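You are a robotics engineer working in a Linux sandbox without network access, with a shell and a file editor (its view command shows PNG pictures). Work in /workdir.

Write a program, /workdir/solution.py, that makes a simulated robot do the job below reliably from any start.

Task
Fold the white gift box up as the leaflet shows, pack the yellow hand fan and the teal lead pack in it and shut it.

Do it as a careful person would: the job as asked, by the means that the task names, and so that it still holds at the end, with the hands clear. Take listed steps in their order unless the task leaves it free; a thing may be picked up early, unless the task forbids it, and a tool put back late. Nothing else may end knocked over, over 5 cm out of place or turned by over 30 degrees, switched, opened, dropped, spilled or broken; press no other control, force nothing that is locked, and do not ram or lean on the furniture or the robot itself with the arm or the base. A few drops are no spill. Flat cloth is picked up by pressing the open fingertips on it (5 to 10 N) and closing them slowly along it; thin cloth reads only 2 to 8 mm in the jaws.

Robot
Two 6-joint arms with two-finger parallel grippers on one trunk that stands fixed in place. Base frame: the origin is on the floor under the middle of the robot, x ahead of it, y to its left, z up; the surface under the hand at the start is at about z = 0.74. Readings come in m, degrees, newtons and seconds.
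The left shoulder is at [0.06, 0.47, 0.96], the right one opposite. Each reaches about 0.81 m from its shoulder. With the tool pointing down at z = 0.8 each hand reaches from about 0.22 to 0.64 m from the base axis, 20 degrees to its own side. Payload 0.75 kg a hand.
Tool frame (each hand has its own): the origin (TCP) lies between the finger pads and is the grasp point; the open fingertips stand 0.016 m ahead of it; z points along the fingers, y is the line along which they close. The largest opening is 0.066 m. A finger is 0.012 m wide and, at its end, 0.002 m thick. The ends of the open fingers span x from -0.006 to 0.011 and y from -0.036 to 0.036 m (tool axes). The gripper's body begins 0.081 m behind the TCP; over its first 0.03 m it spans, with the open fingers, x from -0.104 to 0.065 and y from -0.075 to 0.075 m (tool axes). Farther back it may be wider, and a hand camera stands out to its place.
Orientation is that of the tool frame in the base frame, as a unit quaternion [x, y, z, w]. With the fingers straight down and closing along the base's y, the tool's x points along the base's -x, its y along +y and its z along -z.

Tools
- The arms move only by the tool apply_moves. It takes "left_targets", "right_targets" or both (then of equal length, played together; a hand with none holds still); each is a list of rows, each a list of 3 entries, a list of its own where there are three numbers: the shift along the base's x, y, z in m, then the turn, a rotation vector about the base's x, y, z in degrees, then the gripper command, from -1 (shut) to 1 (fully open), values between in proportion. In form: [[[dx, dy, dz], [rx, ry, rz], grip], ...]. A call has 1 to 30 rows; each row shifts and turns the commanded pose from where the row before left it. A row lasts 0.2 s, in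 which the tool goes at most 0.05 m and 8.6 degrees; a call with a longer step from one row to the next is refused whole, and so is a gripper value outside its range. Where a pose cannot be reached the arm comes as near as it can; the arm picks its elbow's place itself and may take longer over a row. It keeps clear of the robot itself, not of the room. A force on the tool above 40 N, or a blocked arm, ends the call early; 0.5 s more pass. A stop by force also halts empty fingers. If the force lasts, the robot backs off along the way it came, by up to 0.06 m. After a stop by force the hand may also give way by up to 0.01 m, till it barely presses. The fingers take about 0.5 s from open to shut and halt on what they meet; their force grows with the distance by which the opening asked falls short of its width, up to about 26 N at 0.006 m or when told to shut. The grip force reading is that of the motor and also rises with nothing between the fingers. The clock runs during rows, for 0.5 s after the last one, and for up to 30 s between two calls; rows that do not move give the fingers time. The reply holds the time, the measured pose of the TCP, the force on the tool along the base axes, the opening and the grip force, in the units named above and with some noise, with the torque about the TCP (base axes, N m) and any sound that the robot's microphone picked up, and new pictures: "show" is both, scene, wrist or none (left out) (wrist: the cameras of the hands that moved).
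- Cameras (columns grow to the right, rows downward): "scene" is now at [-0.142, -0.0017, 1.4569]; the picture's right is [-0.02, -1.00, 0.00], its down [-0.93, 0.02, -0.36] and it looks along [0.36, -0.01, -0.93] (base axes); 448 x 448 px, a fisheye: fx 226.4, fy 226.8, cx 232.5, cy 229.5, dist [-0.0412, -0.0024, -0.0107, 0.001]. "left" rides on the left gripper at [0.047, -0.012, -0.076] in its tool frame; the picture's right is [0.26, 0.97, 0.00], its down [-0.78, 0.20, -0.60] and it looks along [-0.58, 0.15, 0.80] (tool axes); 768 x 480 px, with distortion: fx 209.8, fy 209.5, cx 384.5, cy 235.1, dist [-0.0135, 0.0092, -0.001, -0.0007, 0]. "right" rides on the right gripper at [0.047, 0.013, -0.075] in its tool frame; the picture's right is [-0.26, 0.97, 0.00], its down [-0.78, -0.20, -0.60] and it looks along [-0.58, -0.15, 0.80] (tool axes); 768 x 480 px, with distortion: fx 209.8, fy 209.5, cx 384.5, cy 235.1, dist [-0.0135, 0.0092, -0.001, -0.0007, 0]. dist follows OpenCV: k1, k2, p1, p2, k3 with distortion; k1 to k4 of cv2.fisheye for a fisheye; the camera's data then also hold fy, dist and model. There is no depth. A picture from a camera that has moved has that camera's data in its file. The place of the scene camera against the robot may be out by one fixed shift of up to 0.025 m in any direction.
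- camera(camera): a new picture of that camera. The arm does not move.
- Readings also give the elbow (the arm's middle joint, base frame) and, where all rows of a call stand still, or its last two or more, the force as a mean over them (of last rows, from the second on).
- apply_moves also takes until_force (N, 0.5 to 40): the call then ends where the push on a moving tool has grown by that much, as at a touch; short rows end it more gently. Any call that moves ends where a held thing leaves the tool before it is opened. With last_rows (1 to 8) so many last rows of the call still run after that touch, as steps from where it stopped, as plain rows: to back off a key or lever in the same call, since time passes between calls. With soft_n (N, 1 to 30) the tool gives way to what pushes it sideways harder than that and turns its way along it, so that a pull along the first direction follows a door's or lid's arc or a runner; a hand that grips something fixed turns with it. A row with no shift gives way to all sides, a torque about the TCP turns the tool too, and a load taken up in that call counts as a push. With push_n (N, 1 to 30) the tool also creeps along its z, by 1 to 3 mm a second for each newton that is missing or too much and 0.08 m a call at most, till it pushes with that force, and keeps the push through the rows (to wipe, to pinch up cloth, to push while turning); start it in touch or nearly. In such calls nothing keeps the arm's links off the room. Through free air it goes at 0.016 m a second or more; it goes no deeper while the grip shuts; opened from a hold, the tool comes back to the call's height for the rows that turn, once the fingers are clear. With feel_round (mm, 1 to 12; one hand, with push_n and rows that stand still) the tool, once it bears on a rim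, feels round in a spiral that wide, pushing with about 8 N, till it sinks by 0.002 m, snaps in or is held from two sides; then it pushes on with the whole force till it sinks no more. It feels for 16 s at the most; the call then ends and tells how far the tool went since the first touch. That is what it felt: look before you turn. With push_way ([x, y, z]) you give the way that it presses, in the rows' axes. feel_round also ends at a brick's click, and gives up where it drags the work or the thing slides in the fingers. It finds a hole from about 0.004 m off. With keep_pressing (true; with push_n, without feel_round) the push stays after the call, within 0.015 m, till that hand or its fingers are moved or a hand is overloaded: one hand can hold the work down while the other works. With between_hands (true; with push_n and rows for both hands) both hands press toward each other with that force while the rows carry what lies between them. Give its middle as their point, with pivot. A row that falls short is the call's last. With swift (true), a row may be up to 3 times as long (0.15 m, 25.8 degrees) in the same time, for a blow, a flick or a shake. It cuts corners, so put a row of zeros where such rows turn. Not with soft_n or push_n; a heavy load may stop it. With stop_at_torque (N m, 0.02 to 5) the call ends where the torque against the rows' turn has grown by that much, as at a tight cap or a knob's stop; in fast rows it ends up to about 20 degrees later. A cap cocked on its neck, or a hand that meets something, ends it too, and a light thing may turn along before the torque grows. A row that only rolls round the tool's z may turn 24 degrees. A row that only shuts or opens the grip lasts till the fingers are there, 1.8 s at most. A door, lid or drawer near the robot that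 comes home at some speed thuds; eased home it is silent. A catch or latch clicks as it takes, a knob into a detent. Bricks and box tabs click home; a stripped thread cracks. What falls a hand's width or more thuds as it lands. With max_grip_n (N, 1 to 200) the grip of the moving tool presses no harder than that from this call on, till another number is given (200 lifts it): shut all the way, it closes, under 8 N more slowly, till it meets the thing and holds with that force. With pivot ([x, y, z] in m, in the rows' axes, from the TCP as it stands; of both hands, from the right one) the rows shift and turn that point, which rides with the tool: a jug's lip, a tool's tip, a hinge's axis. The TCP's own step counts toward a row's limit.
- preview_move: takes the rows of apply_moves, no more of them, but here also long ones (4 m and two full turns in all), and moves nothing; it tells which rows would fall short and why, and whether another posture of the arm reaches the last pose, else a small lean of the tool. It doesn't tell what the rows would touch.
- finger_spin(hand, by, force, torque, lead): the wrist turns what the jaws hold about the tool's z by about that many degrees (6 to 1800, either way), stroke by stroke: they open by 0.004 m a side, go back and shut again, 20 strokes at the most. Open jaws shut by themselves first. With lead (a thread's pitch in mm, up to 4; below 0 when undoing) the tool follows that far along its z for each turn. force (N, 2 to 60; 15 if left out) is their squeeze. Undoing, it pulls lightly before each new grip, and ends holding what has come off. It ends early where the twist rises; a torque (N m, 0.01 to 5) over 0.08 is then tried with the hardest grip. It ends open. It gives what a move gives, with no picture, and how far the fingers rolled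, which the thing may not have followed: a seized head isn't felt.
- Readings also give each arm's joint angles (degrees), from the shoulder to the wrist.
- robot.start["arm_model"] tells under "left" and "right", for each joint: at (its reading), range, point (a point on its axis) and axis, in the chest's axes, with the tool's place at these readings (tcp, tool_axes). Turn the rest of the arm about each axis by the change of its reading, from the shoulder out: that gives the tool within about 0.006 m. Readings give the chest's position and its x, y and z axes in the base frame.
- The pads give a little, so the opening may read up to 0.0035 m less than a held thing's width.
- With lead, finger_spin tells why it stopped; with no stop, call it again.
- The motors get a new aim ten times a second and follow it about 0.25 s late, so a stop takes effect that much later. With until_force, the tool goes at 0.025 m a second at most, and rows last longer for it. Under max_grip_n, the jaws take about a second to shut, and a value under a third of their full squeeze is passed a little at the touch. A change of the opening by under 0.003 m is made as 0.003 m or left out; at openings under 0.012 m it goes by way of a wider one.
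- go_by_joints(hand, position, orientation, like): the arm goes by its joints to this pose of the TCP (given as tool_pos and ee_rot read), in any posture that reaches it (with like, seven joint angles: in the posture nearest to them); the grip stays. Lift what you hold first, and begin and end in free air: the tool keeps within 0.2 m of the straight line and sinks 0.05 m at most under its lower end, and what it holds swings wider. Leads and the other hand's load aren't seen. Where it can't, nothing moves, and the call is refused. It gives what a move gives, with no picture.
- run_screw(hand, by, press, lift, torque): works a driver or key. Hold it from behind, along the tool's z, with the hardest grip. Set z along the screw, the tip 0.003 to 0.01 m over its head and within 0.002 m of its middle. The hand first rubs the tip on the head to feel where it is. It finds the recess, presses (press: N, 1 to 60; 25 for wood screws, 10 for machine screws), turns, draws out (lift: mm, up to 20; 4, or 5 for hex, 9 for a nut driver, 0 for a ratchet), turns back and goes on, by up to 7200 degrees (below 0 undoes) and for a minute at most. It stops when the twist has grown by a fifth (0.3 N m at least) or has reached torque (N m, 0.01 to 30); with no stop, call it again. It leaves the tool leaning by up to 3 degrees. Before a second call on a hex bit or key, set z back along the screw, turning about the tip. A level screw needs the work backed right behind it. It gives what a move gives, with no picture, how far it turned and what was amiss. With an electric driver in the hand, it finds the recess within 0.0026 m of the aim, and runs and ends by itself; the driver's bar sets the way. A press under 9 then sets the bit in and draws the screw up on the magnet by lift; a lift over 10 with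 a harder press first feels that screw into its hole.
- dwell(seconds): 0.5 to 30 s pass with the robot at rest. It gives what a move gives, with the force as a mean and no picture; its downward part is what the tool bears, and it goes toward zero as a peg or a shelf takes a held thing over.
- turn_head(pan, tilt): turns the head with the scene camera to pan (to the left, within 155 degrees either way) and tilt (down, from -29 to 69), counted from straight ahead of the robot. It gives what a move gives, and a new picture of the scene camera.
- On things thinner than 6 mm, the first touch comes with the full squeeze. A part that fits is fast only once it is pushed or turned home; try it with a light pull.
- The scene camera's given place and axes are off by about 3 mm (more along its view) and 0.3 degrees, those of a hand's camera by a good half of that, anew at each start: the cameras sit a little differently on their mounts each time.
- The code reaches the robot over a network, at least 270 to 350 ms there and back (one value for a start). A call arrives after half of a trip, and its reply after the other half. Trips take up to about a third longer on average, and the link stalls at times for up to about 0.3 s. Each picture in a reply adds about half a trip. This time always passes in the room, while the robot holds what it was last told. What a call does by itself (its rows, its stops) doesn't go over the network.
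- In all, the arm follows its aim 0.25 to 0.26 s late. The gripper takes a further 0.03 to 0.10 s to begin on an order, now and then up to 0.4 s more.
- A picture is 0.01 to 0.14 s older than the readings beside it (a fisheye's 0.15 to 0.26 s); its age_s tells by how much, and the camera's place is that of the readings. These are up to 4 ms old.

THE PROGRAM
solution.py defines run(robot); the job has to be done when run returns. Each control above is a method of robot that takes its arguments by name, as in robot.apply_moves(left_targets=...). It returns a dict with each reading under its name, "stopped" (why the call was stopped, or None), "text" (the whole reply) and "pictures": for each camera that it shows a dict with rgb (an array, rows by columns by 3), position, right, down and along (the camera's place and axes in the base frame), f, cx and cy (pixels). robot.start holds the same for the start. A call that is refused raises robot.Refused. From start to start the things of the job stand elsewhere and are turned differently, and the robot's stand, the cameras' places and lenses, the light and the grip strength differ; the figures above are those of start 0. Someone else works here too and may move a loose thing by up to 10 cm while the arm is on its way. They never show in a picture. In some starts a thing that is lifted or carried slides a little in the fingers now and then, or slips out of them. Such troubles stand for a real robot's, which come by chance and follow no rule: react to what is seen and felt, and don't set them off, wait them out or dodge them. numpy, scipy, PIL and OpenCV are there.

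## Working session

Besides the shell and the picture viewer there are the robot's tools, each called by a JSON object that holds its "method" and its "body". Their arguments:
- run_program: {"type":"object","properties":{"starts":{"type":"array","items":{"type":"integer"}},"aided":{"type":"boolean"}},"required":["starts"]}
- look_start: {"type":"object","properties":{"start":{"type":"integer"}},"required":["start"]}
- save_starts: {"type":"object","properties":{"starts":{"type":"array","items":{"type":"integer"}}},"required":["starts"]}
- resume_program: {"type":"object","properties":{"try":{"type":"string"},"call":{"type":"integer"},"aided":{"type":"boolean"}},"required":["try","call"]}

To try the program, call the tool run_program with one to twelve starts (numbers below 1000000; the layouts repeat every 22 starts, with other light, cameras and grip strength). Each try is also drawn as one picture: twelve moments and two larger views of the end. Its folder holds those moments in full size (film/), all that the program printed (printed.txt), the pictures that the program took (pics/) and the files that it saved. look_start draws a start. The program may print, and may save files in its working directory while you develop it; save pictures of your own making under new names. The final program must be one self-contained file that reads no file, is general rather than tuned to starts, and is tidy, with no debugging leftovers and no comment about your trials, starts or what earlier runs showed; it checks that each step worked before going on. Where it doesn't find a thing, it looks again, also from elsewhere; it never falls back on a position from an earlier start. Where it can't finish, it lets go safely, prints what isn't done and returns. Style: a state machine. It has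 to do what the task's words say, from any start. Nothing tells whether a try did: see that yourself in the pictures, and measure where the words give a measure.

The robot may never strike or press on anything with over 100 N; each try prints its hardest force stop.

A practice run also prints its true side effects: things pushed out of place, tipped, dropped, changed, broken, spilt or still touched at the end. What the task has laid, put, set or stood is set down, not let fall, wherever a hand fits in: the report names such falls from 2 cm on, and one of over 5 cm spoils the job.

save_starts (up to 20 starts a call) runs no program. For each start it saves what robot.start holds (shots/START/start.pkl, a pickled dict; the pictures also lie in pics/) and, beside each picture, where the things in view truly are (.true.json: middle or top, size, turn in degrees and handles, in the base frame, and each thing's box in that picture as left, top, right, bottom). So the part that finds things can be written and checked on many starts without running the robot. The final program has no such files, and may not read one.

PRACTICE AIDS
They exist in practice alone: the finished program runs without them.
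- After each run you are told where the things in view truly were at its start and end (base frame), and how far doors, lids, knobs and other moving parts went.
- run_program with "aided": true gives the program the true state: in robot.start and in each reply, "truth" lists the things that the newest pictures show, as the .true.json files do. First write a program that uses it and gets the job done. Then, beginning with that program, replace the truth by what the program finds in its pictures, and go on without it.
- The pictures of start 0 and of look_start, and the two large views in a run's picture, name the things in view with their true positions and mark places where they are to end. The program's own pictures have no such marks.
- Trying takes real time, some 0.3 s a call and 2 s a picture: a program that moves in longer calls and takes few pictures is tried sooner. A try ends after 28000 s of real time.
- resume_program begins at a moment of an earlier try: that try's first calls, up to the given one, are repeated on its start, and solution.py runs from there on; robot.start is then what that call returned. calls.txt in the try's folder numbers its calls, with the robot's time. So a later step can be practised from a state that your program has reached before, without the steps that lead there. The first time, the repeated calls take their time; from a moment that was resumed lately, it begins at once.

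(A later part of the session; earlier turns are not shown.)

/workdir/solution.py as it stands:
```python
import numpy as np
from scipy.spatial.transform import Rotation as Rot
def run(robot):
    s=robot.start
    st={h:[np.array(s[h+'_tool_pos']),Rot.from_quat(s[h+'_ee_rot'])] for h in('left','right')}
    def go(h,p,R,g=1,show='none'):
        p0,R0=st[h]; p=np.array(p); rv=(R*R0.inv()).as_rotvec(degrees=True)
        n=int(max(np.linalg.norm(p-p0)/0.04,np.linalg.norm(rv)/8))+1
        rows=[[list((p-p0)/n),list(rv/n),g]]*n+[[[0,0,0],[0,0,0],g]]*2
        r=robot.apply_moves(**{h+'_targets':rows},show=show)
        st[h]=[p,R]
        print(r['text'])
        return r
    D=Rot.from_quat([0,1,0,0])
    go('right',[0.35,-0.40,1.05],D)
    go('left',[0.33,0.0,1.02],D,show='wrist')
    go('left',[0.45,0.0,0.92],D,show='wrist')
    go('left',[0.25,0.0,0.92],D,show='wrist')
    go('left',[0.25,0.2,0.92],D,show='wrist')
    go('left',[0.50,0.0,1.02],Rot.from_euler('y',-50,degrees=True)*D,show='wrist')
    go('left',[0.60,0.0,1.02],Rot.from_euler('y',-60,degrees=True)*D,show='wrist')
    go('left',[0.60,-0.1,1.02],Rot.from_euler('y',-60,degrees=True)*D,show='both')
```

{"method": "run_program", "body": {"starts": [13], "aided": true}}

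```text
start 13: the program ran to its end; ended at 18 s after 8 calls; force stops 0; side effects: none; picture: runs/003_start13/film.png
truly, at the start (base frame, m): white gift box middle [0.332, -0.047, 0.741], turned -90.0 degrees; yellow hand fan middle [0.507, 0.245, 0.774], turned -12.0 degrees; white gift box inside top [0.336, -0.047, 0.742], turned -90.0 degrees; teal lead pack middle [0.48, -0.331, 0.751], turned 77.0 degrees; white gift box right outer wall middle [0.332, -0.203, 0.741], turned to -0.0 degrees (shut 90.0, open 0.0); white gift box right wall top middle [0.332, -0.243, 0.741], turned to 0.0 degrees (shut 90.0, open 0.0); white gift box right inner wall middle [0.332, -0.282, 0.741], turned to 0.0 degrees (shut 90.0, open 0.0); white gift box right back ear middle [0.421, -0.187, 0.741], turned to 0.0 degrees (shut 90.0, open 0.0); white gift box left front ear middle [0.242, 0.093, 0.741], turned to -0.0 degrees (shut 90.0, open 0.0); white gift box left outer wall middle [0.332, 0.109, 0.741], turned to -0.0 degrees (shut 90.0, open 0.0); white gift box right front ear middle [0.242, -0.187, 0.741], turned to -0.0 degrees (shut 90.0, open 0.0); white gift box left wall top middle [0.332, 0.149, 0.741], turned to 0.0 degrees (shut 90.0, open 0.0); white gift box front wall middle [0.241, -0.047, 0.741], turned to -0.0 degrees (shut 90.0, open 0.0); white gift box left inner wall middle [0.332, 0.188, 0.741], turned to 0.0 degrees (shut 90.0, open 0.0); white gift box right lid wing middle [0.512, -0.185, 0.741], turned to 0.0 degrees (shut 90.0, open 0.0); white gift box left back ear middle [0.421, 0.093, 0.741], turned to 0.0 degrees (shut 90.0, open 0.0)
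truly, at the end (base frame, m): white gift box middle [0.332, -0.047, 0.741], turned -90.0 degrees; yellow hand fan middle [0.507, 0.245, 0.774], turned -12.0 degrees; white gift box inside top [0.336, -0.047, 0.742], turned -90.0 degrees; teal lead pack middle [0.48, -0.331, 0.751], turned 77.0 degrees; white gift box right inner wall middle [0.332, -0.282, 0.741], turned to 0.0 degrees (shut 90.0, open 0.0); white gift box lid middle [0.513, -0.047, 0.741], turned to -0.0 degrees (shut 90.0, open 0.0); white gift box right wall top middle [0.332, -0.243, 0.741], turned to 0.0 degrees (shut 90.0, open 0.0); gift box leaflet middle [0.762, -0.01, 0.873], turned -90.0 degrees; white gift box tuck flap middle [0.599, -0.047, 0.741], turned to -0.0 degrees (shut 90.0, open 0.0); white gift box back wall middle [0.423, -0.047, 0.741], turned to -0.0 degrees (shut 90.0, open 0.0); white gift box left lid wing middle [0.513, 0.091, 0.741], turned to 0.0 degrees (shut 90.0, open 0.0); white gift box right outer wall middle [0.332, -0.203, 0.741], turned to -0.0 degrees (shut 90.0, open 0.0); white gift box left back ear middle [0.421, 0.093, 0.741], turned to 0.0 degrees (shut 90.0, open 0.0); white gift box right lid wing middle [0.512, -0.185, 0.741], turned to 0.0 degrees (shut 90.0, open 0.0); white gift box right back ear middle [0.421, -0.187, 0.741], turned to 0.0 degrees (shut 90.0, open 0.0); white gift box right front ear middle [0.242, -0.187, 0.741], turned to -0.0 degrees (shut 90.0, open 0.0)
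truly, parts that move: white gift box right outer wall turns from 90 (shut) to 0 (open) degrees: -0 at the start, -0 to -0 on the way, -0 at the end; white gift box right wall top turns from 90 (shut) to 0 (open) degrees: 0 at the start, 0 to 0 on the way, 0 at the end; white gift box right inner wall turns from 90 (shut) to 0 (open) degrees: 0 at the start, 0 to 0 on the way, 0 at the end; white gift box right back ear turns from 90 (shut) to 0 (open) degrees: 0 at the start, 0 to 0 on the way, 0 at the end; white gift box left front ear turns from 90 (shut) to 0 (open) degrees: -0 at the start, -0 to -0 on the way, -0 at the end; white gift box left outer wall turns from 90 (shut) to 0 (open) degrees: -0 at the start, -0 to -0 on the way, -0 at the end; white gift box right front ear turns from 90 (shut) to 0 (open) degrees: -0 at the start, -0 to -0 on the way, -0 at the end; white gift box left wall top turns from 90 (shut) to 0 (open) degrees: 0 at the start, 0 to 0 on the way, 0 at the end
an force: [-5.32, 11.72, -3.86]
left_moment: [-0.08, 0.03, -0.07]
left_width: 0.0659
left_grip_force: 0.1
left_joint angles: [64.9, 32.8, 0.0, 52.9, -45.8, 73.3, 69.2]
left_elbow: [0.15, 0.277, 1.18]
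right_tool_pos: [0.3509, -0.3996, 1.0481]
right_ee_rot: [0.001, 1.0, 0.0, -0.007]
right_ft_force: [4.4, 0.7, 0.4]
right_mean force: [4.61, 1.47, 0.49]
right_moment: [-0.08, 0.11, -0.03]
right_width: 0.0659
right_grip_force: 0.1
right_joint angles: [13.5, -10.8, 0.0, 104.2, 0.2, 87.4, 13.5]
right_elbow: [0.0621, -0.469, 1.266]
left joints allow a turn about the tool's z of: [240.0, -100.0]
chest position: [-0.0, -0.0001, 0.96]
chest axes: [[1.0, 0.0, 0.0], [0.0, 1.0, 0.0], [0.0, 0.0, 1.0]]
head pan, tilt: [-12.3, 58.3]
time_s: 15.9
left_tool_pos: [0.5287, 0.0027, 1.072]
left_ee_rot: [0.009, 0.867, -0.004, 0.498]
left_ft_force: [-9.3, 14.5, -3.7]
left_mean force: [-8.59, 13.24, -3.37]
left_moment: [0.02, 0.11, 0.11]
left_width: 0.0659
left_grip_force: 0.0
left_joint angles: [57.4, 44.8, 0.0, 37.1, -51.7, 66.3, 64.1]
left_elbow: [0.1971, 0.2561, 1.1311]
right_tool_pos: [0.3508, -0.3996, 1.0482]
right_ee_rot: [0.001, 1.0, 0.0, -0.007]
right_ft_force: [3.0, 0.4, 0.7]
right_mean force: [3.95, 1.21, 0.43]
right_moment: [-0.1, 0.11, 0.01]
right_width: 0.0659
right_grip_force: 0.0
right_joint angles: [13.5, -10.8, 0.0, 104.2, 0.2, 87.4, 13.5]
right_elbow: [0.0621, -0.469, 1.266]
left joints allow a turn about the tool's z of: [230.0, -110.0]
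chest position: [-0.0, -0.0001, 0.96]
chest axes: [[1.0, 0.0, 0.0], [0.0, 1.0, 0.0], [0.0, 0.0, 1.0]]
head pan, tilt: [-12.3, 58.3]
time_s: 17.2
left_tool_pos: [0.5305, -0.0157, 1.0754]
left_ee_rot: [0.008, 0.865, -0.007, 0.502]
left_ft_force: [-3.9, 7.2, -0.8]
left_moment: [-0.06, -0.18, -0.09]
left_width: 0.0659
left_grip_force: 0.0
left_joint angles: [58.4, 55.6, 0.0, 16.2, -49.7, 73.0, 56.8]
left_elbow: [0.2071, 0.2309, 1.08]
left hand out of reach, approached as far as the arm can: row 1 (row 1: the arm is stretched; short by 0.015 m and 0.0 degrees)
right_tool_pos: [0.3508, -0.3996, 1.0483]
right_ee_rot: [0.001, 1.0, 0.0, -0.007]
right_ft_force: [4.4, 0.6, 1.0]
right_moment: [-0.07, 0.1, -0.04]
right_width: 0.0659
right_grip_force: 0.0
right_joint angles: [13.5, -10.8, 0.0, 104.2, 0.2, 87.4, 13.5]
right_elbow: [0.062, -0.47, 1.2659]
left joints allow a turn about the tool's z of: [230.0, -120.0]
chest position: [-0.0, -0.0001, 0.96]
chest axes: [[1.0, 0.0, 0.0], [0.0, 1.0, 0.0], [0.0, 0.0, 1.0]]
head pan, tilt: [-12.3, 58.3]
```

```bash
cd /workdir; ls runs/003_start13 runs/003_start13/pics; cat runs/003_start13/calls.txt; python3 -c "
from PIL import Image
import glob
fs=sorted(glob.glob('runs/003_start13/pics/*left.png'))
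print(fs)
W=Image.new('RGB',(768*2,480*2))
for i,f in enumerate([fs[1],fs[3],fs[5],fs[6]]):
    W.paste(Image.open(f).rotate(180),((i%2)*768,(i//2)*480))
W.save('v.png')
"
```

```text
runs/003_start13:
calls.txt
film
film.png
pics
printed.txt
solution.py

runs/003_start13/pics:
000_left.json
000_left.png
000_right.json
000_right.png
000_scene.json
000_scene.png
002_left.json
002_left.png
003_left.json
003_left.png
005_left.json
005_left.png
006_left.json
006_left.png
008_left.json
008_left.png
009_left.json
009_left.png
011_left.json
011_left.png
011_scene.json
011_scene.png
1 2.1 s apply_moves
2 4.1 s apply_moves
3 5.5 s apply_moves
4 8.1 s apply_moves
5 10.7 s apply_moves
6 13.8 s apply_moves
7 15.9 s apply_moves
8 17.2 s apply_moves
['runs/003_start13/pics/000_left.png', 'runs/003_start13/pics/002_left.png', 'runs/003_start13/pics/003_left.png', 'runs/003_start13/pics/005_left.png', 'runs/003_start13/pics/006_left.png', 'runs/003_start13/pics/008_left.png', 'runs/003_start13/pics/009_left.png', 'runs/003_start13/pics/011_left.png']
```

View /workdir/v.png

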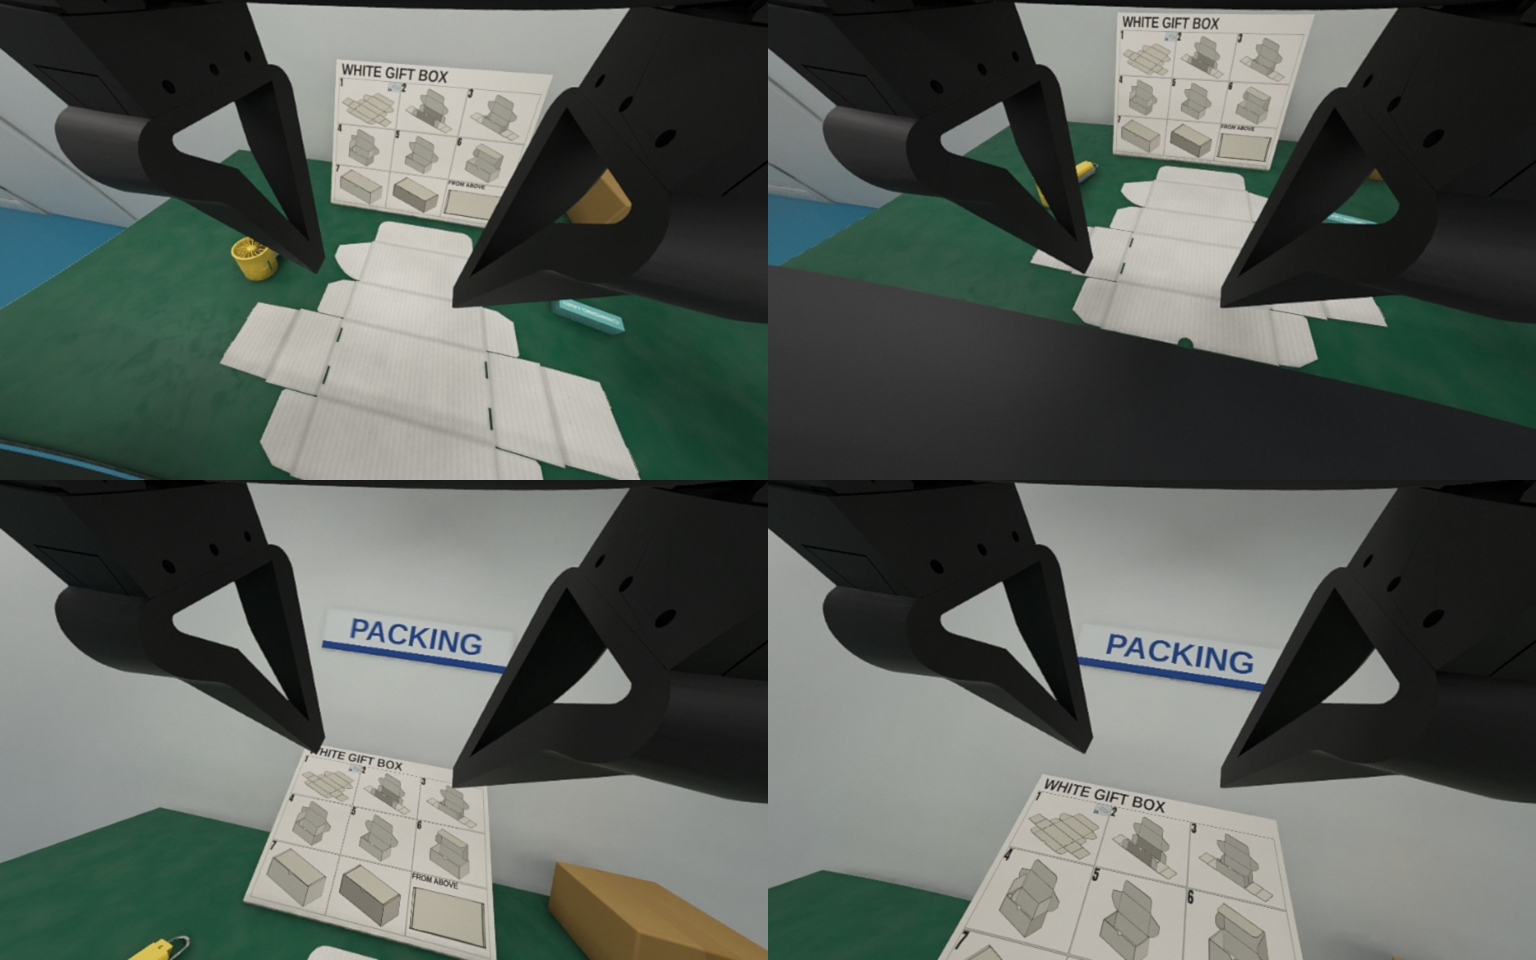

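```bash
cd /workdir; grep -E "^time|left_tool_pos|left_ee|reach|short|stopped|clear" runs/003_start13/printed.txt; python3 -c "
import cv2,numpy as np
im=cv2.imread('runs/003_start13/pics/009_left.png')[::-1,::-1].copy()
im2=cv2.imread('runs/003_start13/pics/008_left.png')[::-1,::-1].copy()
src=np.float32([[304,264],[487,296],[495,485],[246,421]])
H=cv2.getPerspectiveTransform(src,np.float32([[0,0],[1000,0],[1000,800],[0,800]]))
a=cv2.warpPerspective(im2,H,(1000,800),flags=cv2.INTER_CUBIC)
src=np.float32([[275,294],[508,340],[545,560],[160,500]])
H=cv2.getPerspectiveTransform(src,np.float32([[0,0],[1000,0],[1000,800],[0,800]]))
b=cv2.warpPerspective(im,H,(1000,800),flags=cv2.INTER_CUBIC)
cv2.imwrite('v.png',np.hstack([a,b]))
"
```

```text
time_s: 2.1
left_tool_pos: [0.2786, 0.0809, 1.0678]
left_ee_rot: [0.001, 1.0, 0.005, -0.003]
time_s: 4.1
left_tool_pos: [0.3286, 0.001, 1.0216]
left_ee_rot: [0.0, 1.0, -0.003, 0.001]
time_s: 5.5
left_tool_pos: [0.3791, 0.0042, 0.979]
left_ee_rot: [-0.001, 1.0, -0.001, 0.0]
left hand out of reach, approached as far as the arm can: row 2 (row 2: joint 3 at its end (1 is at the shoulder); short by 0.01 m and 0.0 degrees)
time_s: 8.1
left_tool_pos: [0.181, 0.0031, 0.9638]
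left_ee_rot: [0.002, 1.0, 0.012, -0.003]
time_s: 10.7
left_tool_pos: [0.1812, 0.2017, 0.9767]
left_ee_rot: [0.0, 1.0, 0.004, -0.001]
time_s: 13.8
left_tool_pos: [0.4297, 0.004, 1.0735]
left_ee_rot: [0.008, 0.907, -0.004, 0.422]
time_s: 15.9
left_tool_pos: [0.5287, 0.0027, 1.072]
left_ee_rot: [0.009, 0.867, -0.004, 0.498]
time_s: 17.2
left_tool_pos: [0.5305, -0.0157, 1.0754]
left_ee_rot: [0.008, 0.865, -0.007, 0.502]
left hand out of reach, approached as far as the arm can: row 1 (row 1: the arm is stretched; short by 0.015 m and 0.0 degrees)
```

View /workdir/v.png

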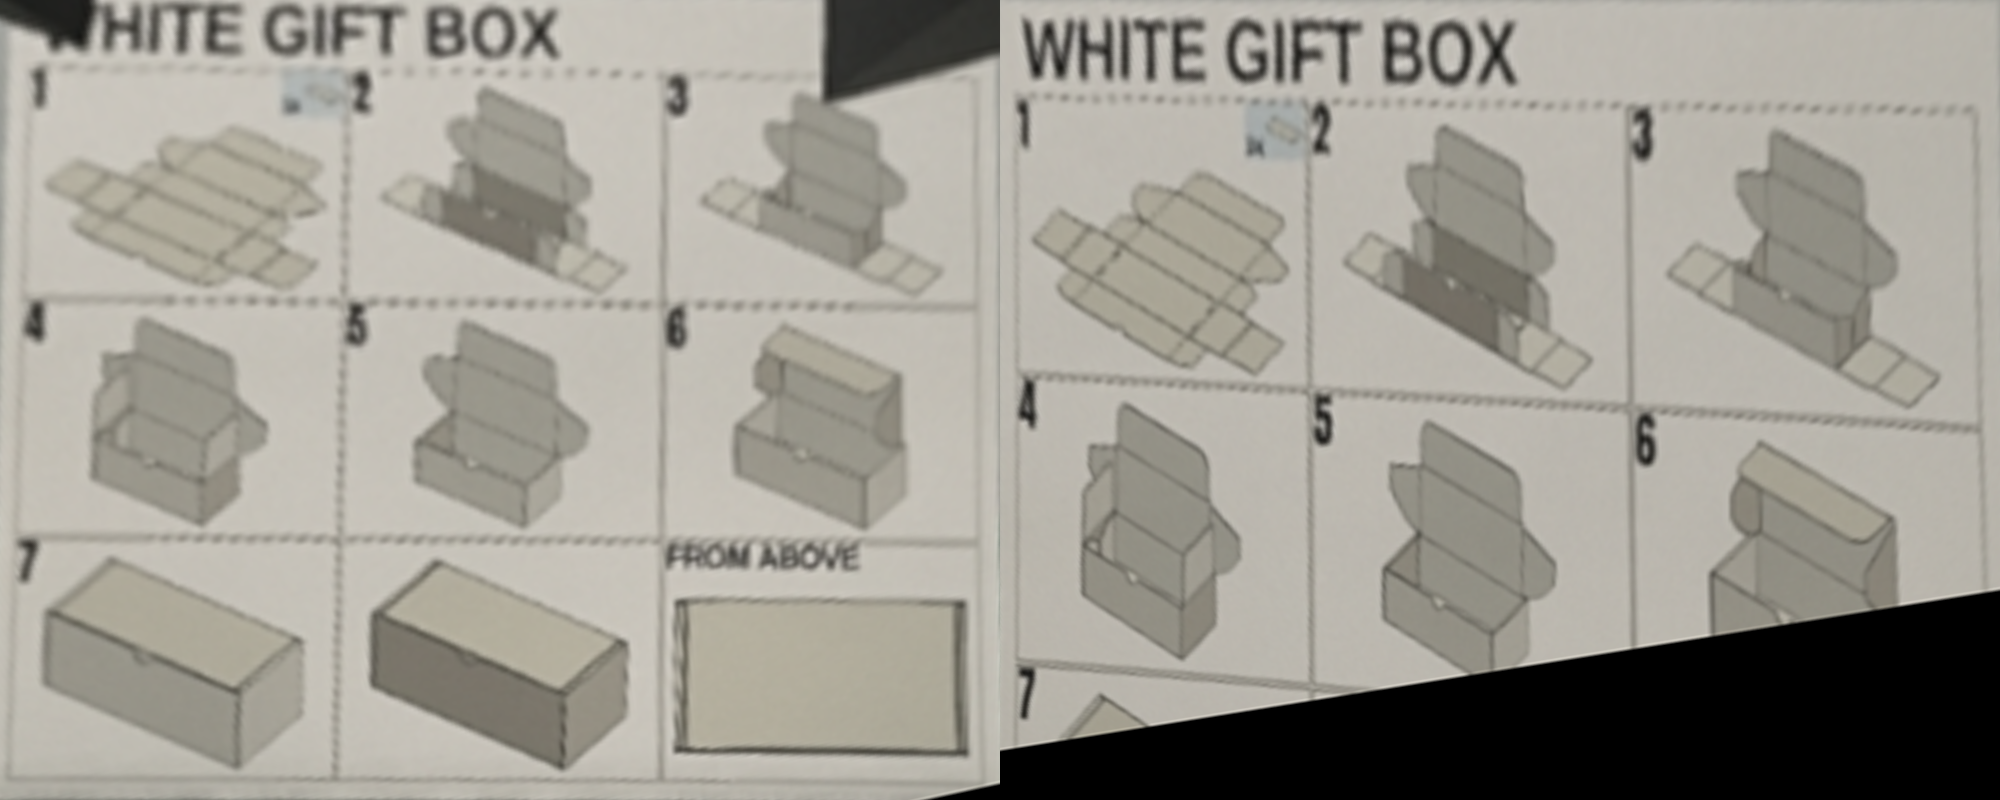

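View /workdir/runs/003_start13/film.png

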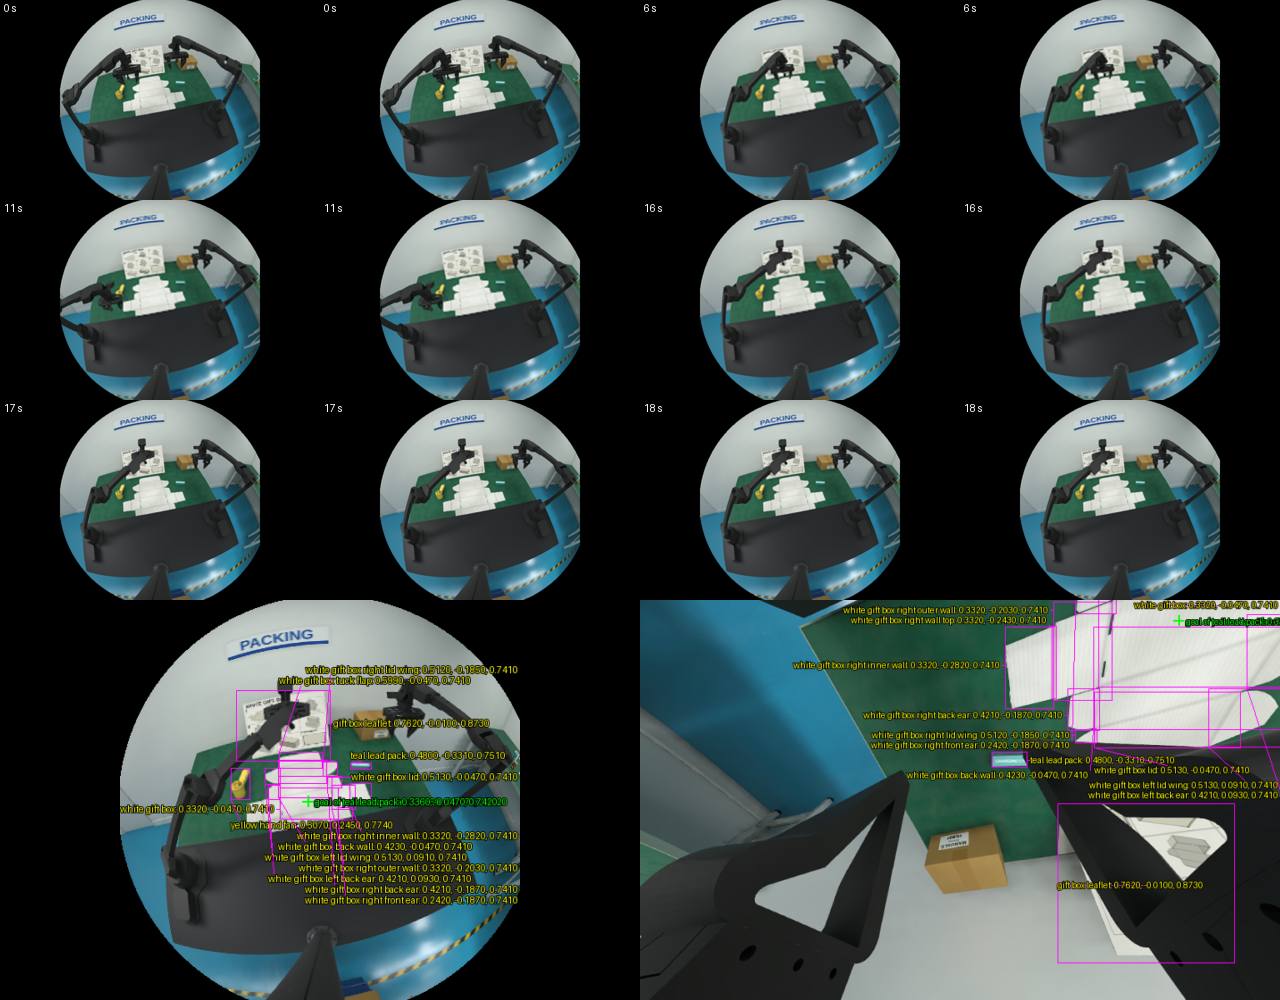

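```bash
cd /workdir; ls -la runs/003_start13/film | head -30; python3 -c "
from PIL import Image; import glob
print(Image.open(sorted(glob.glob('runs/003_start13/film/*'))[0]).size)"; pip list 2>/dev/null | head -60; which gcc g++ cc
```

```text
total 1808
drwxr-xr-x 2 agent agent   4096 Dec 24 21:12 .
drwxr-xr-x 4 agent agent   4096 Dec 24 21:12 ..
-rw-r--r-- 1 agent agent 156520 Jan  1  1970 00_0s.png
-rw-r--r-- 1 agent agent 156520 Jan  1  1970 01_0s.png
-rw-r--r-- 1 agent agent 149081 Jan  1  1970 02_6s.png
-rw-r--r-- 1 agent agent 149081 Jan  1  1970 03_6s.png
-rw-r--r-- 1 agent agent 151154 Jan  1  1970 04_11s.png
-rw-r--r-- 1 agent agent 151154 Jan  1  1970 05_11s.png
-rw-r--r-- 1 agent agent 149011 Jan  1  1970 06_16s.png
-rw-r--r-- 1 agent agent 149011 Jan  1  1970 07_16s.png
-rw-r--r-- 1 agent agent 151547 Jan  1  1970 08_17s.png
-rw-r--r-- 1 agent agent 151547 Jan  1  1970 09_17s.png
-rw-r--r-- 1 agent agent 151699 Jan  1  1970 10_18s.png
-rw-r--r-- 1 agent agent 151699 Jan  1  1970 11_18s.png
(640, 400)which: no gcc in (/usr/local/sbin:/usr/local/bin:/usr/sbin:/usr/bin:/sbin:/bin)
which: no g++ in (/usr/local/sbin:/usr/local/bin:/usr/sbin:/usr/bin:/sbin:/bin)
which: no cc in (/usr/local/sbin:/usr/local/bin:/usr/sbin:/usr/bin:/sbin:/bin)
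```

```bash
cd /workdir; cat > dev/vis.py <<'E'
import numpy as np, cv2, json, glob, pickle
def load(path):
    c=json.load(open(path.replace('.png','.json'))); c={k:(np.array(v,float) if isinstance(v,list) else v) for k,v in c.items()}
    c['rgb']=cv2.imread(path)[:,:,::-1].copy(); return c
def camR(c):
    R=np.array([c['right'],c['down'],c['along']]).T
    u,s,v=np.linalg.svd(R); return u@v
def project(c,P,R=None,t=None):
    R=camR(c) if R is None else R; t=c['position'] if t is None else t
    q=(np.asarray(P,float)-t)@R; d=c['dist']
    if c['model']=='fisheye':
        r=np.hypot(q[...,0],q[...,1])+1e-12; th=np.arctan2(r,q[...,2]); t2=th*th
        k=th*(1+t2*(d[0]+t2*(d[1]+t2*(d[2]+t2*d[3]))))/r
        x,y=q[...,0]*k,q[...,1]*k
    else:
        z=np.maximum(q[...,2],1e-3); a,b=q[...,0]/z,q[...,1]/z; r2=np.minimum(a*a+b*b,9)
        k=1+r2*(d[0]+r2*(d[1]+r2*d[4]))
        x=a*k+2*d[2]*a*b+d[3]*(r2+2*a*a); y=b*k+d[2]*(r2+2*b*b)+2*d[3]*a*b
    return np.stack([c['cx']+c['f']*x,c['cy']+c['fy']*y],-1)
def top(c,x0,x1,y0,y1,res,z=0.741,R=None,t=None):
    X,Y=np.meshgrid(np.arange(x1,x0,-res),np.arange(y1,y0,-res),indexing='ij')
    uv=project(c,np.stack([X,Y,X*0+z],-1),R,t).astype(np.float32)
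    return cv2.remap(c['rgb'],uv[...,0],uv[...,1],cv2.INTER_CUBIC)
def save(p,im): cv2.imwrite(p,im[:,:,::-1])
E
python3 -c "
import sys; sys.path.insert(0,'dev')
from vis import *
a=top(load('runs/003_start13/pics/002_left.png'),0.05,0.75,-0.4,0.3,0.001)
b=top(load('runs/003_start13/pics/011_scene.png'),0.05,0.75,-0.4,0.3,0.001)
save('v.png',np.hstack([a,b]))
"
```

```text
(no output)
```

View /workdir/v.png

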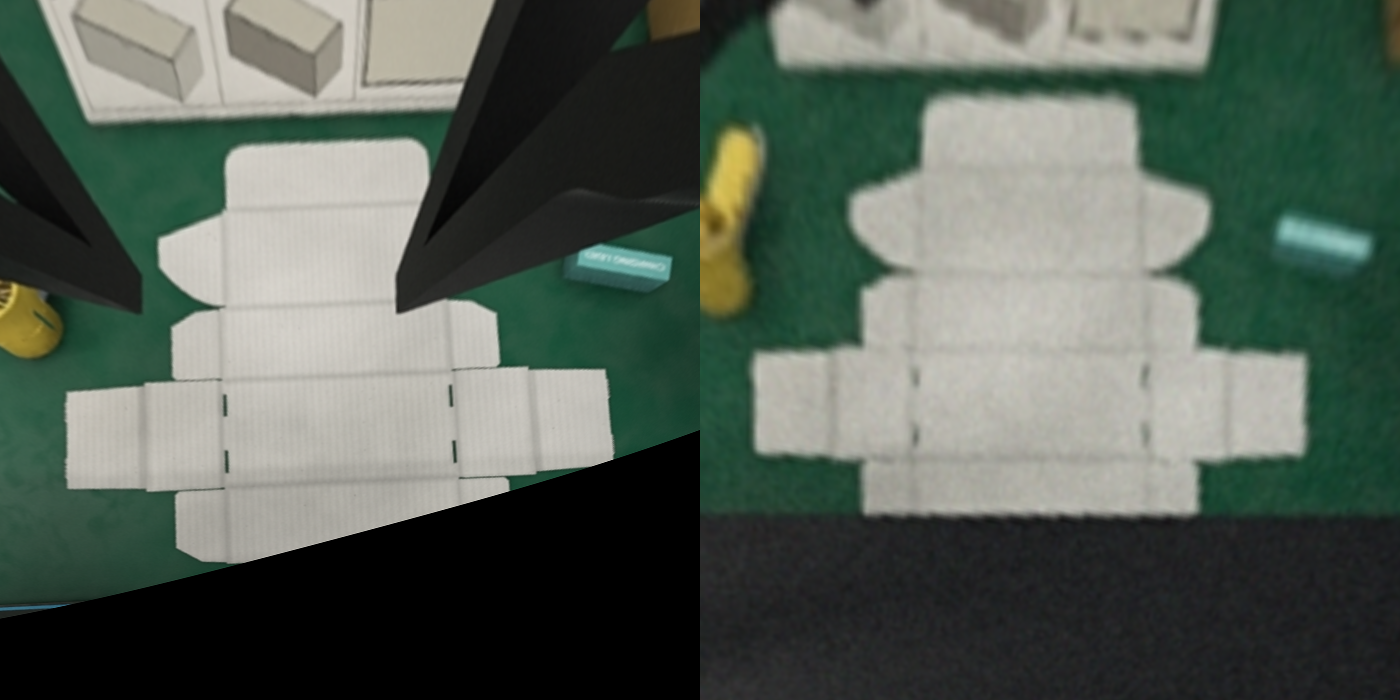

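```bash
cd /workdir; cat > dev/kin.py <<'E'
import numpy as np
from scipy.spatial.transform import Rotation as Rot
HANDS=('left','right'); SIDE={'left':1,'right':-1}
def Rx(a): a=np.radians(a); c,s=np.cos(a),np.sin(a); return np.array([[1,0,0],[0,c,-s],[0,s,c]])
def Ry(a): a=np.radians(a); c,s=np.cos(a),np.sin(a); return np.array([[c,0,s],[0,1,0],[-s,0,c]])
def Rz(a): a=np.radians(a); c,s=np.cos(a),np.sin(a); return np.array([[c,-s,0],[s,c,0],[0,0,1]])
def unit(v): v=np.asarray(v,float); return v/np.linalg.norm(v)
def tool(z,y):
    z=unit(z); y=np.asarray(y,float); y=unit(y-z*(y@z)); return np.array([np.cross(y,z),y,z]).T
def rv(R): return Rot.from_matrix(R).as_rotvec(degrees=True)
def mat(v): return Rot.from_rotvec(v,degrees=True).as_matrix()
def fk(h,q,full=False):
    s=SIDE[h]; S=np.array([0.06,0.47*s,0.96])
    A=Rz(-s*q[0]); B=A@Ry(q[1]); E=S+B@[0.06,0,0.3]; C=B@Ry(q[2]); W=E+C@[0,0,0.3]
    D=C@Rz(-s*q[3]); F=D@Ry(q[4]); R=F@Rz(-s*q[5]); p=W+R@[0,0,0.2]
    if full: return p,R,[S,S,E,W,W,W],[-s*np.array([0,0,1.]),A[:,1],A[:,1],-s*C[:,2],D[:,1],-s*R[:,2]]
    return p,R
LO=np.array([-175,-104,13,-175,-105,-175]);HI=np.array([175,70,178,175,126,175])
def ik(h,p,R,near=None):
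    s=SIDE[h]; W=p-R@[0,0,0.2]-[0.06,0.47*s,0.96]
    a=np.degrees(np.arctan2(W[1],W[0])); r=np.hypot(W[0],W[1]); d=np.hypot(r,W[2]); L=np.hypot(.06,.3); o=np.degrees(np.arctan2(.06,.3))
    c=(d*d-L*L-.09)/(2*L*.3)
    if abs(c)>1: return None
    e=np.degrees(np.arccos(c)); q2=np.degrees(np.arctan2(r,W[2])-np.arctan2(.3*np.sin(np.radians(e)),L+.3*c))-o; q3=e+o
    M=(Rz(a)@Ry(q2+q3)).T@R
    b=np.degrees(np.arccos(np.clip(M[2,2],-1,1))); u=np.degrees(np.arctan2(M[1,2],M[0,2])); w=np.degrees(np.arctan2(M[2,1],-M[2,0]))
    wrap=lambda x:(x+180)%360-180
    c=[np.array([-s*a,q2,q3,-s*u,b,-s*w]),np.array([-s*a,q2,q3,wrap(-s*u+180),-b,wrap(-s*w+180)])]
    if near is None: return min(c,key=lambda q:abs(q[3]))
    return min(c,key=lambda q:np.abs(q-near).sum())
E
cat > dev/mot0.py <<'E'
import pickle,time
class M:
    def __init__(s,robot):
        s.robot=robot; s.r=robot.start; s.log=[]; s.cmd={}; s.g={}
        for h in HANDS: s.sync(h); s.g[h]=s.r[h+'_width']/0.033-1
        s.t0=time.time()
    def q(s,h): return np.array(s.r[h+'_joint angles'])[[0,1,3,4,5,6]]
    def pose(s,h): return np.array(s.r[h+'_tool_pos']),Rot.from_quat(s.r[h+'_ee_rot']).as_matrix()
    def sync(s,h): s.cmd[h]=s.pose(h)
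    def go(s,left=None,right=None,v=0.03,w=7,still=2,tag='',**kw):
        tg={h:t for h,t in(('left',left),('right',right)) if t is not None}
        tg={h:(t if isinstance(t,list) else [t]) for h,t in tg.items()}
        rows={h:[] for h in tg}; cur={h:s.cmd[h] for h in tg}
        for i in range(max(len(t) for t in tg.values())):
            d={}
            for h,t in tg.items():
                p,R,g=t[min(i,len(t)-1)]; p=np.array(p,float)
                d[h]=(p-cur[h][0],rv(R@cur[h][1].T),float(np.clip(g,-1,1))); cur[h]=(p,R); s.g[h]=d[h][2]
            n=int(max(max(np.linalg.norm(a)/v,np.linalg.norm(b)/w) for a,b,g in d.values())-1e-6)+1
            for h,(a,b,g) in d.items(): rows[h]+=[[(a/n).tolist(),(b/n).tolist(),g]]*n
        for h in tg: rows[h]+=[[[0,0,0],[0,0,0],s.g[h]]]*still
        N=len(rows[h]); show=kw.pop('show','none')
        for i in range(0,N,30):
            s.r=s.robot.apply_moves(**{h+'_targets':rows[h][i:i+30] for h in tg},show=show if i+30>=N else 'none',**kw)
            if s.r['stopped'] or 'out of reach' in s.r['text']: break
        for h in tg: s.cmd[h]=cur[h]
        if s.r['stopped'] or 'out of reach' in s.r['text']:
            print('STOP',s.r['stopped'],[l for l in s.r['text'].split('\n') if 'reach' in l])
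            for h in tg: s.sync(h)
        for h in tg:
            p,R=s.pose(h); print(tag,h[0],'t',s.r['time_s'],'p',np.round(p*1000,1),'err',np.round((p-cur[h][0])*1000,1),np.round(rv(R@cur[h][1].T),1),'F',np.round(s.r[h+'_ft_force']),'w',s.r[h+'_width'],'q',np.round(s.q(h)).astype(int))
        s.rec(tag); return s.r
    def rec(s,tag):
        r={k:v for k,v in s.r.items()}
        s.log.append(dict(tag=tag,cmd=dict(s.cmd),r=r))
        snd=[l for l in s.r['text'].split('\n') if 'sound' in l or 'click' in l or 'hear' in l]
        if snd: print('SOUND',snd)
        if s.r.get('truth'): print('   T',s.angles())
    def things(s):
        t=s.r.get('truth') or []
        if isinstance(t,dict): t=t.get('things',t)
        return {x['name'].replace('white gift box','').strip() or 'box':x for x in t}
    def angles(s):
        T=s.things()
        return (T['box']['centre'],T['box']['yaw'],T['box'].get('tilt')) if 'box' in T else None,{''.join(w[0] for w in n.split())+('' if n!='lid' else 'id'):t['now'] for n,t in T.items() if 'now' in t and abs(t['now'])>0.4}
    def cam(s,c,tag=''):
        r=s.robot.camera(camera=c); s.r={**s.r,**r}; s.rec(tag); return r['pictures'][c]
    def done(s):
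        pickle.dump(s.log,open('log.pkl','wb')); print('real',time.time()-s.t0)
E
cat > dev/e1.py <<'E'
def run(robot):
    m=M(robot)
    try: body(m)
    finally: m.done()
def body(m):
    c=np.array([0.332,-0.047,0.74])
    D=tool([0,0,-1],[0,1,0])
    Rr=tool([0,0.3,-1],[0,1,0])
    m.go(left=(c+[0,0.30,0.12],D,-1),right=(c+[0,-0.03,0.12],Rr,-1),show='both')
    print(m.r['truth'] if not isinstance(m.r['truth'],list) else m.r['truth'][:1])
    m.go(left=(c+[0,0.30,0.04],D,-1),right=(c+[0,-0.03,0.04],Rr,-1),show='wrist')
    for z in(0.025,0.02,0.015,0.01,0.005):
        m.go(left=(c+[0,0.30,z],D,-1),right=(c+[0,-0.03,z],Rr,-1),v=0.005)
    m.cam('left')
    for y in(0.285,0.275,0.27,0.265):
        m.go(left=(c+[0,y,0.005],D,-1),v=0.004,show='wrist')
    for y,z in((0.262,0.015),(0.26,0.025),(0.255,0.035),(0.245,0.05),(0.22,0.07)):
        m.go(left=(c+[0,y,z],D,-1),v=0.004,show='wrist')
    m.cam('right');m.cam('scene')
E
cat > mk <<'E'
#!/bin/bash
cd /workdir/dev; cat "$@" > ../solution.py; python3 -m py_compile ../solution.py
E
chmod +x mk; ./mk kin.py mot0.py e1.py; cd dev; python3 -c "
from kin import *
print(fk('left',[61.98, 26.97, 53.26, -0.01, 100.6, 61.87]))
p,R=fk('left',[58.4, 55.6, 16.2, -49.7, 73.0, 56.8]); print(p,Rot.from_matrix(R).as_quat(),ik('left',p,R))
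p,R=fk('right',[58.4, 55.6, 36.2, -49.7, 73.0, 56.8]); print(ik('right',p,R))
"
```

```text
(array([0.28659742, 0.04426391, 1.05109084]), array([[-0.999976  ,  0.00193177, -0.00665366],
       [ 0.00184603,  0.9999155 ,  0.01286836],
       [ 0.00667795,  0.01285577, -0.99989506]]))
[ 0.53039074 -0.01622643  1.07443046] [ 0.00767611  0.86491292 -0.00649575  0.50182121] [ 58.4  55.6  16.2 -49.7  73.   56.8]
[ 58.4  55.6  36.2 -49.7  73.   56.8]
```

{"method": "run_program", "body": {"starts": [13], "aided": true}}

```text
start 13: the program ran to its end; ended at 36 s after 19 calls; force stops 3, the hardest at 43 N; side effects: gift box is still touched; picture: runs/004_start13/film.png
truly, at the start (base frame, m): white gift box middle [0.332, -0.047, 0.741], turned -90.0 degrees; yellow hand fan middle [0.507, 0.245, 0.774], turned -12.0 degrees; white gift box inside top [0.336, -0.047, 0.742], turned -90.0 degrees; teal lead pack middle [0.48, -0.331, 0.751], turned 77.0 degrees; white gift box right outer wall middle [0.332, -0.203, 0.741], turned to -0.0 degrees (shut 90.0, open 0.0); white gift box right wall top middle [0.332, -0.243, 0.741], turned to 0.0 degrees (shut 90.0, open 0.0); white gift box right inner wall middle [0.332, -0.282, 0.741], turned to 0.0 degrees (shut 90.0, open 0.0); white gift box right back ear middle [0.421, -0.187, 0.741], turned to 0.0 degrees (shut 90.0, open 0.0); white gift box left front ear middle [0.242, 0.093, 0.741], turned to -0.0 degrees (shut 90.0, open 0.0); white gift box left outer wall middle [0.332, 0.109, 0.741], turned to -0.0 degrees (shut 90.0, open 0.0); white gift box right front ear middle [0.242, -0.187, 0.741], turned to -0.0 degrees (shut 90.0, open 0.0); white gift box left wall top middle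 [0.332, 0.149, 0.741], turned to 0.0 degrees (shut 90.0, open 0.0); white gift box front wall middle [0.241, -0.047, 0.741], turned to -0.0 degrees (shut 90.0, open 0.0); white gift box left inner wall middle [0.332, 0.188, 0.741], turned to 0.0 degrees (shut 90.0, open 0.0); white gift box right lid wing middle [0.512, -0.185, 0.741], turned to 0.0 degrees (shut 90.0, open 0.0); white gift box left back ear middle [0.421, 0.093, 0.741], turned to 0.0 degrees (shut 90.0, open 0.0)
truly, at the end (base frame, m): white gift box middle [0.332, -0.048, 0.741], turned -90.0 degrees; yellow hand fan middle [0.507, 0.245, 0.774], turned -12.0 degrees; white gift box inside top [0.336, -0.048, 0.742], turned -90.0 degrees; teal lead pack middle [0.48, -0.331, 0.751], turned 77.0 degrees; white gift box left inner wall middle [0.332, 0.187, 0.741], turned to 0.1 degrees (shut 90.0, open 0.0); white gift box left wall top middle [0.332, 0.148, 0.741], turned to -0.1 degrees (shut 90.0, open 0.0); white gift box left outer wall middle [0.332, 0.108, 0.741], turned to 0.0 degrees (shut 90.0, open 0.0); white gift box front wall middle [0.241, -0.047, 0.741], turned to 0.0 degrees (shut 90.0, open 0.0); white gift box back wall middle [0.423, -0.048, 0.741], turned to -0.0 degrees (shut 90.0, open 0.0); white gift box right outer wall middle [0.332, -0.204, 0.741], turned to 0.0 degrees (shut 90.0, open 0.0); white gift box left front ear middle [0.243, 0.092, 0.741], turned to 0.0 degrees (shut 90.0, open 0.0); white gift box left back ear middle [0.422, 0.092, 0.741], turned to 0.0 degrees (shut 90.0, open 0.0); white gift box right front ear middle [0.243, -0.187, 0.741], turned to 0.0 degrees (shut 90.0, open 0.0); white gift box right back ear middle [0.421, -0.187, 0.741],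 turned to 0.0 degrees (shut 90.0, open 0.0); white gift box right wall top middle [0.332, -0.243, 0.741], turned to -0.0 degrees (shut 90.0, open 0.0); white gift box lid middle [0.513, -0.048, 0.741], turned to 0.0 degrees (shut 90.0, open 0.0)
truly, parts that move: white gift box right outer wall turns from 90 (shut) to 0 (open) degrees: -0 at the start, -0 to -0 on the way, 0 at the end; white gift box right wall top turns from 90 (shut) to 0 (open) degrees: 0 at the start, 0 to 0 on the way, -0 at the end; white gift box right inner wall turns from 90 (shut) to 0 (open) degrees: 0 at the start, 0 to 0 on the way, 0 at the end; white gift box right back ear turns from 90 (shut) to 0 (open) degrees: 0 at the start, 0 to 0 on the way, 0 at the end; white gift box left front ear turns from 90 (shut) to 0 (open) degrees: -0 at the start, -0 to -0 on the way, 0 at the end; white gift box left outer wall turns from 90 (shut) to 0 (open) degrees: -0 at the start, -0 to -0 on the way, 0 at the end; white gift box right front ear turns from 90 (shut) to 0 (open) degrees: -0 at the start, -0 to -0 on the way, 0 at the end; white gift box left wall top turns from 90 (shut) to 0 (open) degrees: 0 at the start, -0.1 to 0 on the way, -0.1 at the end
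 31  34]
   T (([0.332, -0.047, 0.741], -90.0, 0), {})
 l t 13.4 p [330.8 254.3 756.7] err [-1.2  1.3 11.7] [-1.  -0.3 -0.2] F [-2.  2. 16.] w 0.0 q [ 38  25 122   1  32  37]
 r t 13.4 p [331.8 -79.1 759.4] err [-0.2 -2.1 14.4] [ 0.7 -0.7 -0.2] F [ -6. -12.  22.] w 0.0 q [ 51  36 102  21  31  34]
   T (([0.332, -0.047, 0.741], -90.0, 0), {})
   T (([0.332, -0.047, 0.741], -90.0, 0), {})
 l t 16.0 p [330.8 253.9 756.7] err [-1.2 15.9 11.7] [ 0.   0.2 -0.2] F [-11.  24.  28.] w 0.0 q [ 38  25 121   0  34  38]
   T (([0.332, -0.047, 0.741], -90.0, 0), {})
STOP stopped in row 2 (left hand): the force on the tool passed its limit at 40 N (the readings are from after the stop); the commanded pose is now the measured one []
 l t 17.4 p [331.  254.3 756.8] err [-1.  26.3 11.8] [ 0.3  0.3 -0.3] F [1. 0. 2.] w 0.0 q [ 38  25 121   0  34  38]
   T (([0.332, -0.047, 0.741], -90.0, 0), {})
STOP stopped in row 7 (left hand): the force on the tool passed its limit at 43 N (the readings are from after the stop); the commanded pose is now the measured one []
 l t 19.8 p [330.5 249.1 757. ] err [-1.5 26.1 12. ] [ 1.4  0.8 -0.3] F [ 3. -2.  6.] w 0.0 q [ 40  26 120  -1  36  40]
   T (([0.332, -0.047, 0.741], -90.0, 0), {})
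STOP stopped in row 7 (left hand): the force on the tool passed its limit at 42 N (the readings are from after the stop); the commanded pose is now the measured one []
 l t 22.1 p [330.2 245.2 757.1] err [-1.8 27.2 12.1] [ 1.7  1.  -0.5] F [ 1. -2.  7.] w 0.0 q [ 40  26 119  -1  37  41]
   T (([0.332, -0.047, 0.741], -90.0, 0), {})
 l t 25.1 p [332.8 221.  759. ] err [0.8 6.  4. ] [ 0.2 -0.1  0. ] F [-6. 10. 11.] w 0.0004 q [ 42  27 116   0  37  43]
   T (([0.332, -0.047, 0.741], -90.0, 0), {})
 l t 27.1 p [329.5 215.  760.5] err [-2.5  2.  -4.5] [0.3 0.1 0.2] F [-3.  3. -2.] w 0.0 q [ 44  27 116   0  38  44]
   T (([0.332, -0.048, 0.741], -90.0, 0), {})
 l t 29.1 p [326.7 213.3 763.3] err [ -5.3   5.3 -11.7] [1.  0.9 0.1] F [-2.  2. -5.] w 0.0 q [ 44  27 115   0  39  44]
   T (([0.332, -0.048, 0.741], -90.0, 0), {})
 l t 31.5 p [327.9 202.8 777.2] err [ -4.1   4.8 -12.8] [1.  0.8 0.2] F [-1.  0. -6.] w 0.0 q [ 45  26 113   0  42  45]
   T (([0.332, -0.048, 0.741], -90.0, 0), {})
 l t 34.7 p [328.7 177.6 796.9] err [ -3.3   4.6 -13.1] [1.1 0.7 0.1] F [-1.  1. -5.] w 0.0 q [ 48  26 108   0  48  48]
   T (([0.332, -0.048, 0.741], -90.0, 0), {})
   T (([0.332, -0.048, 0.741], -90.0, 0), {})
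   T (([0.332, -0.048, 0.741], -90.0, 0), {})
real 73.63012480735779
```

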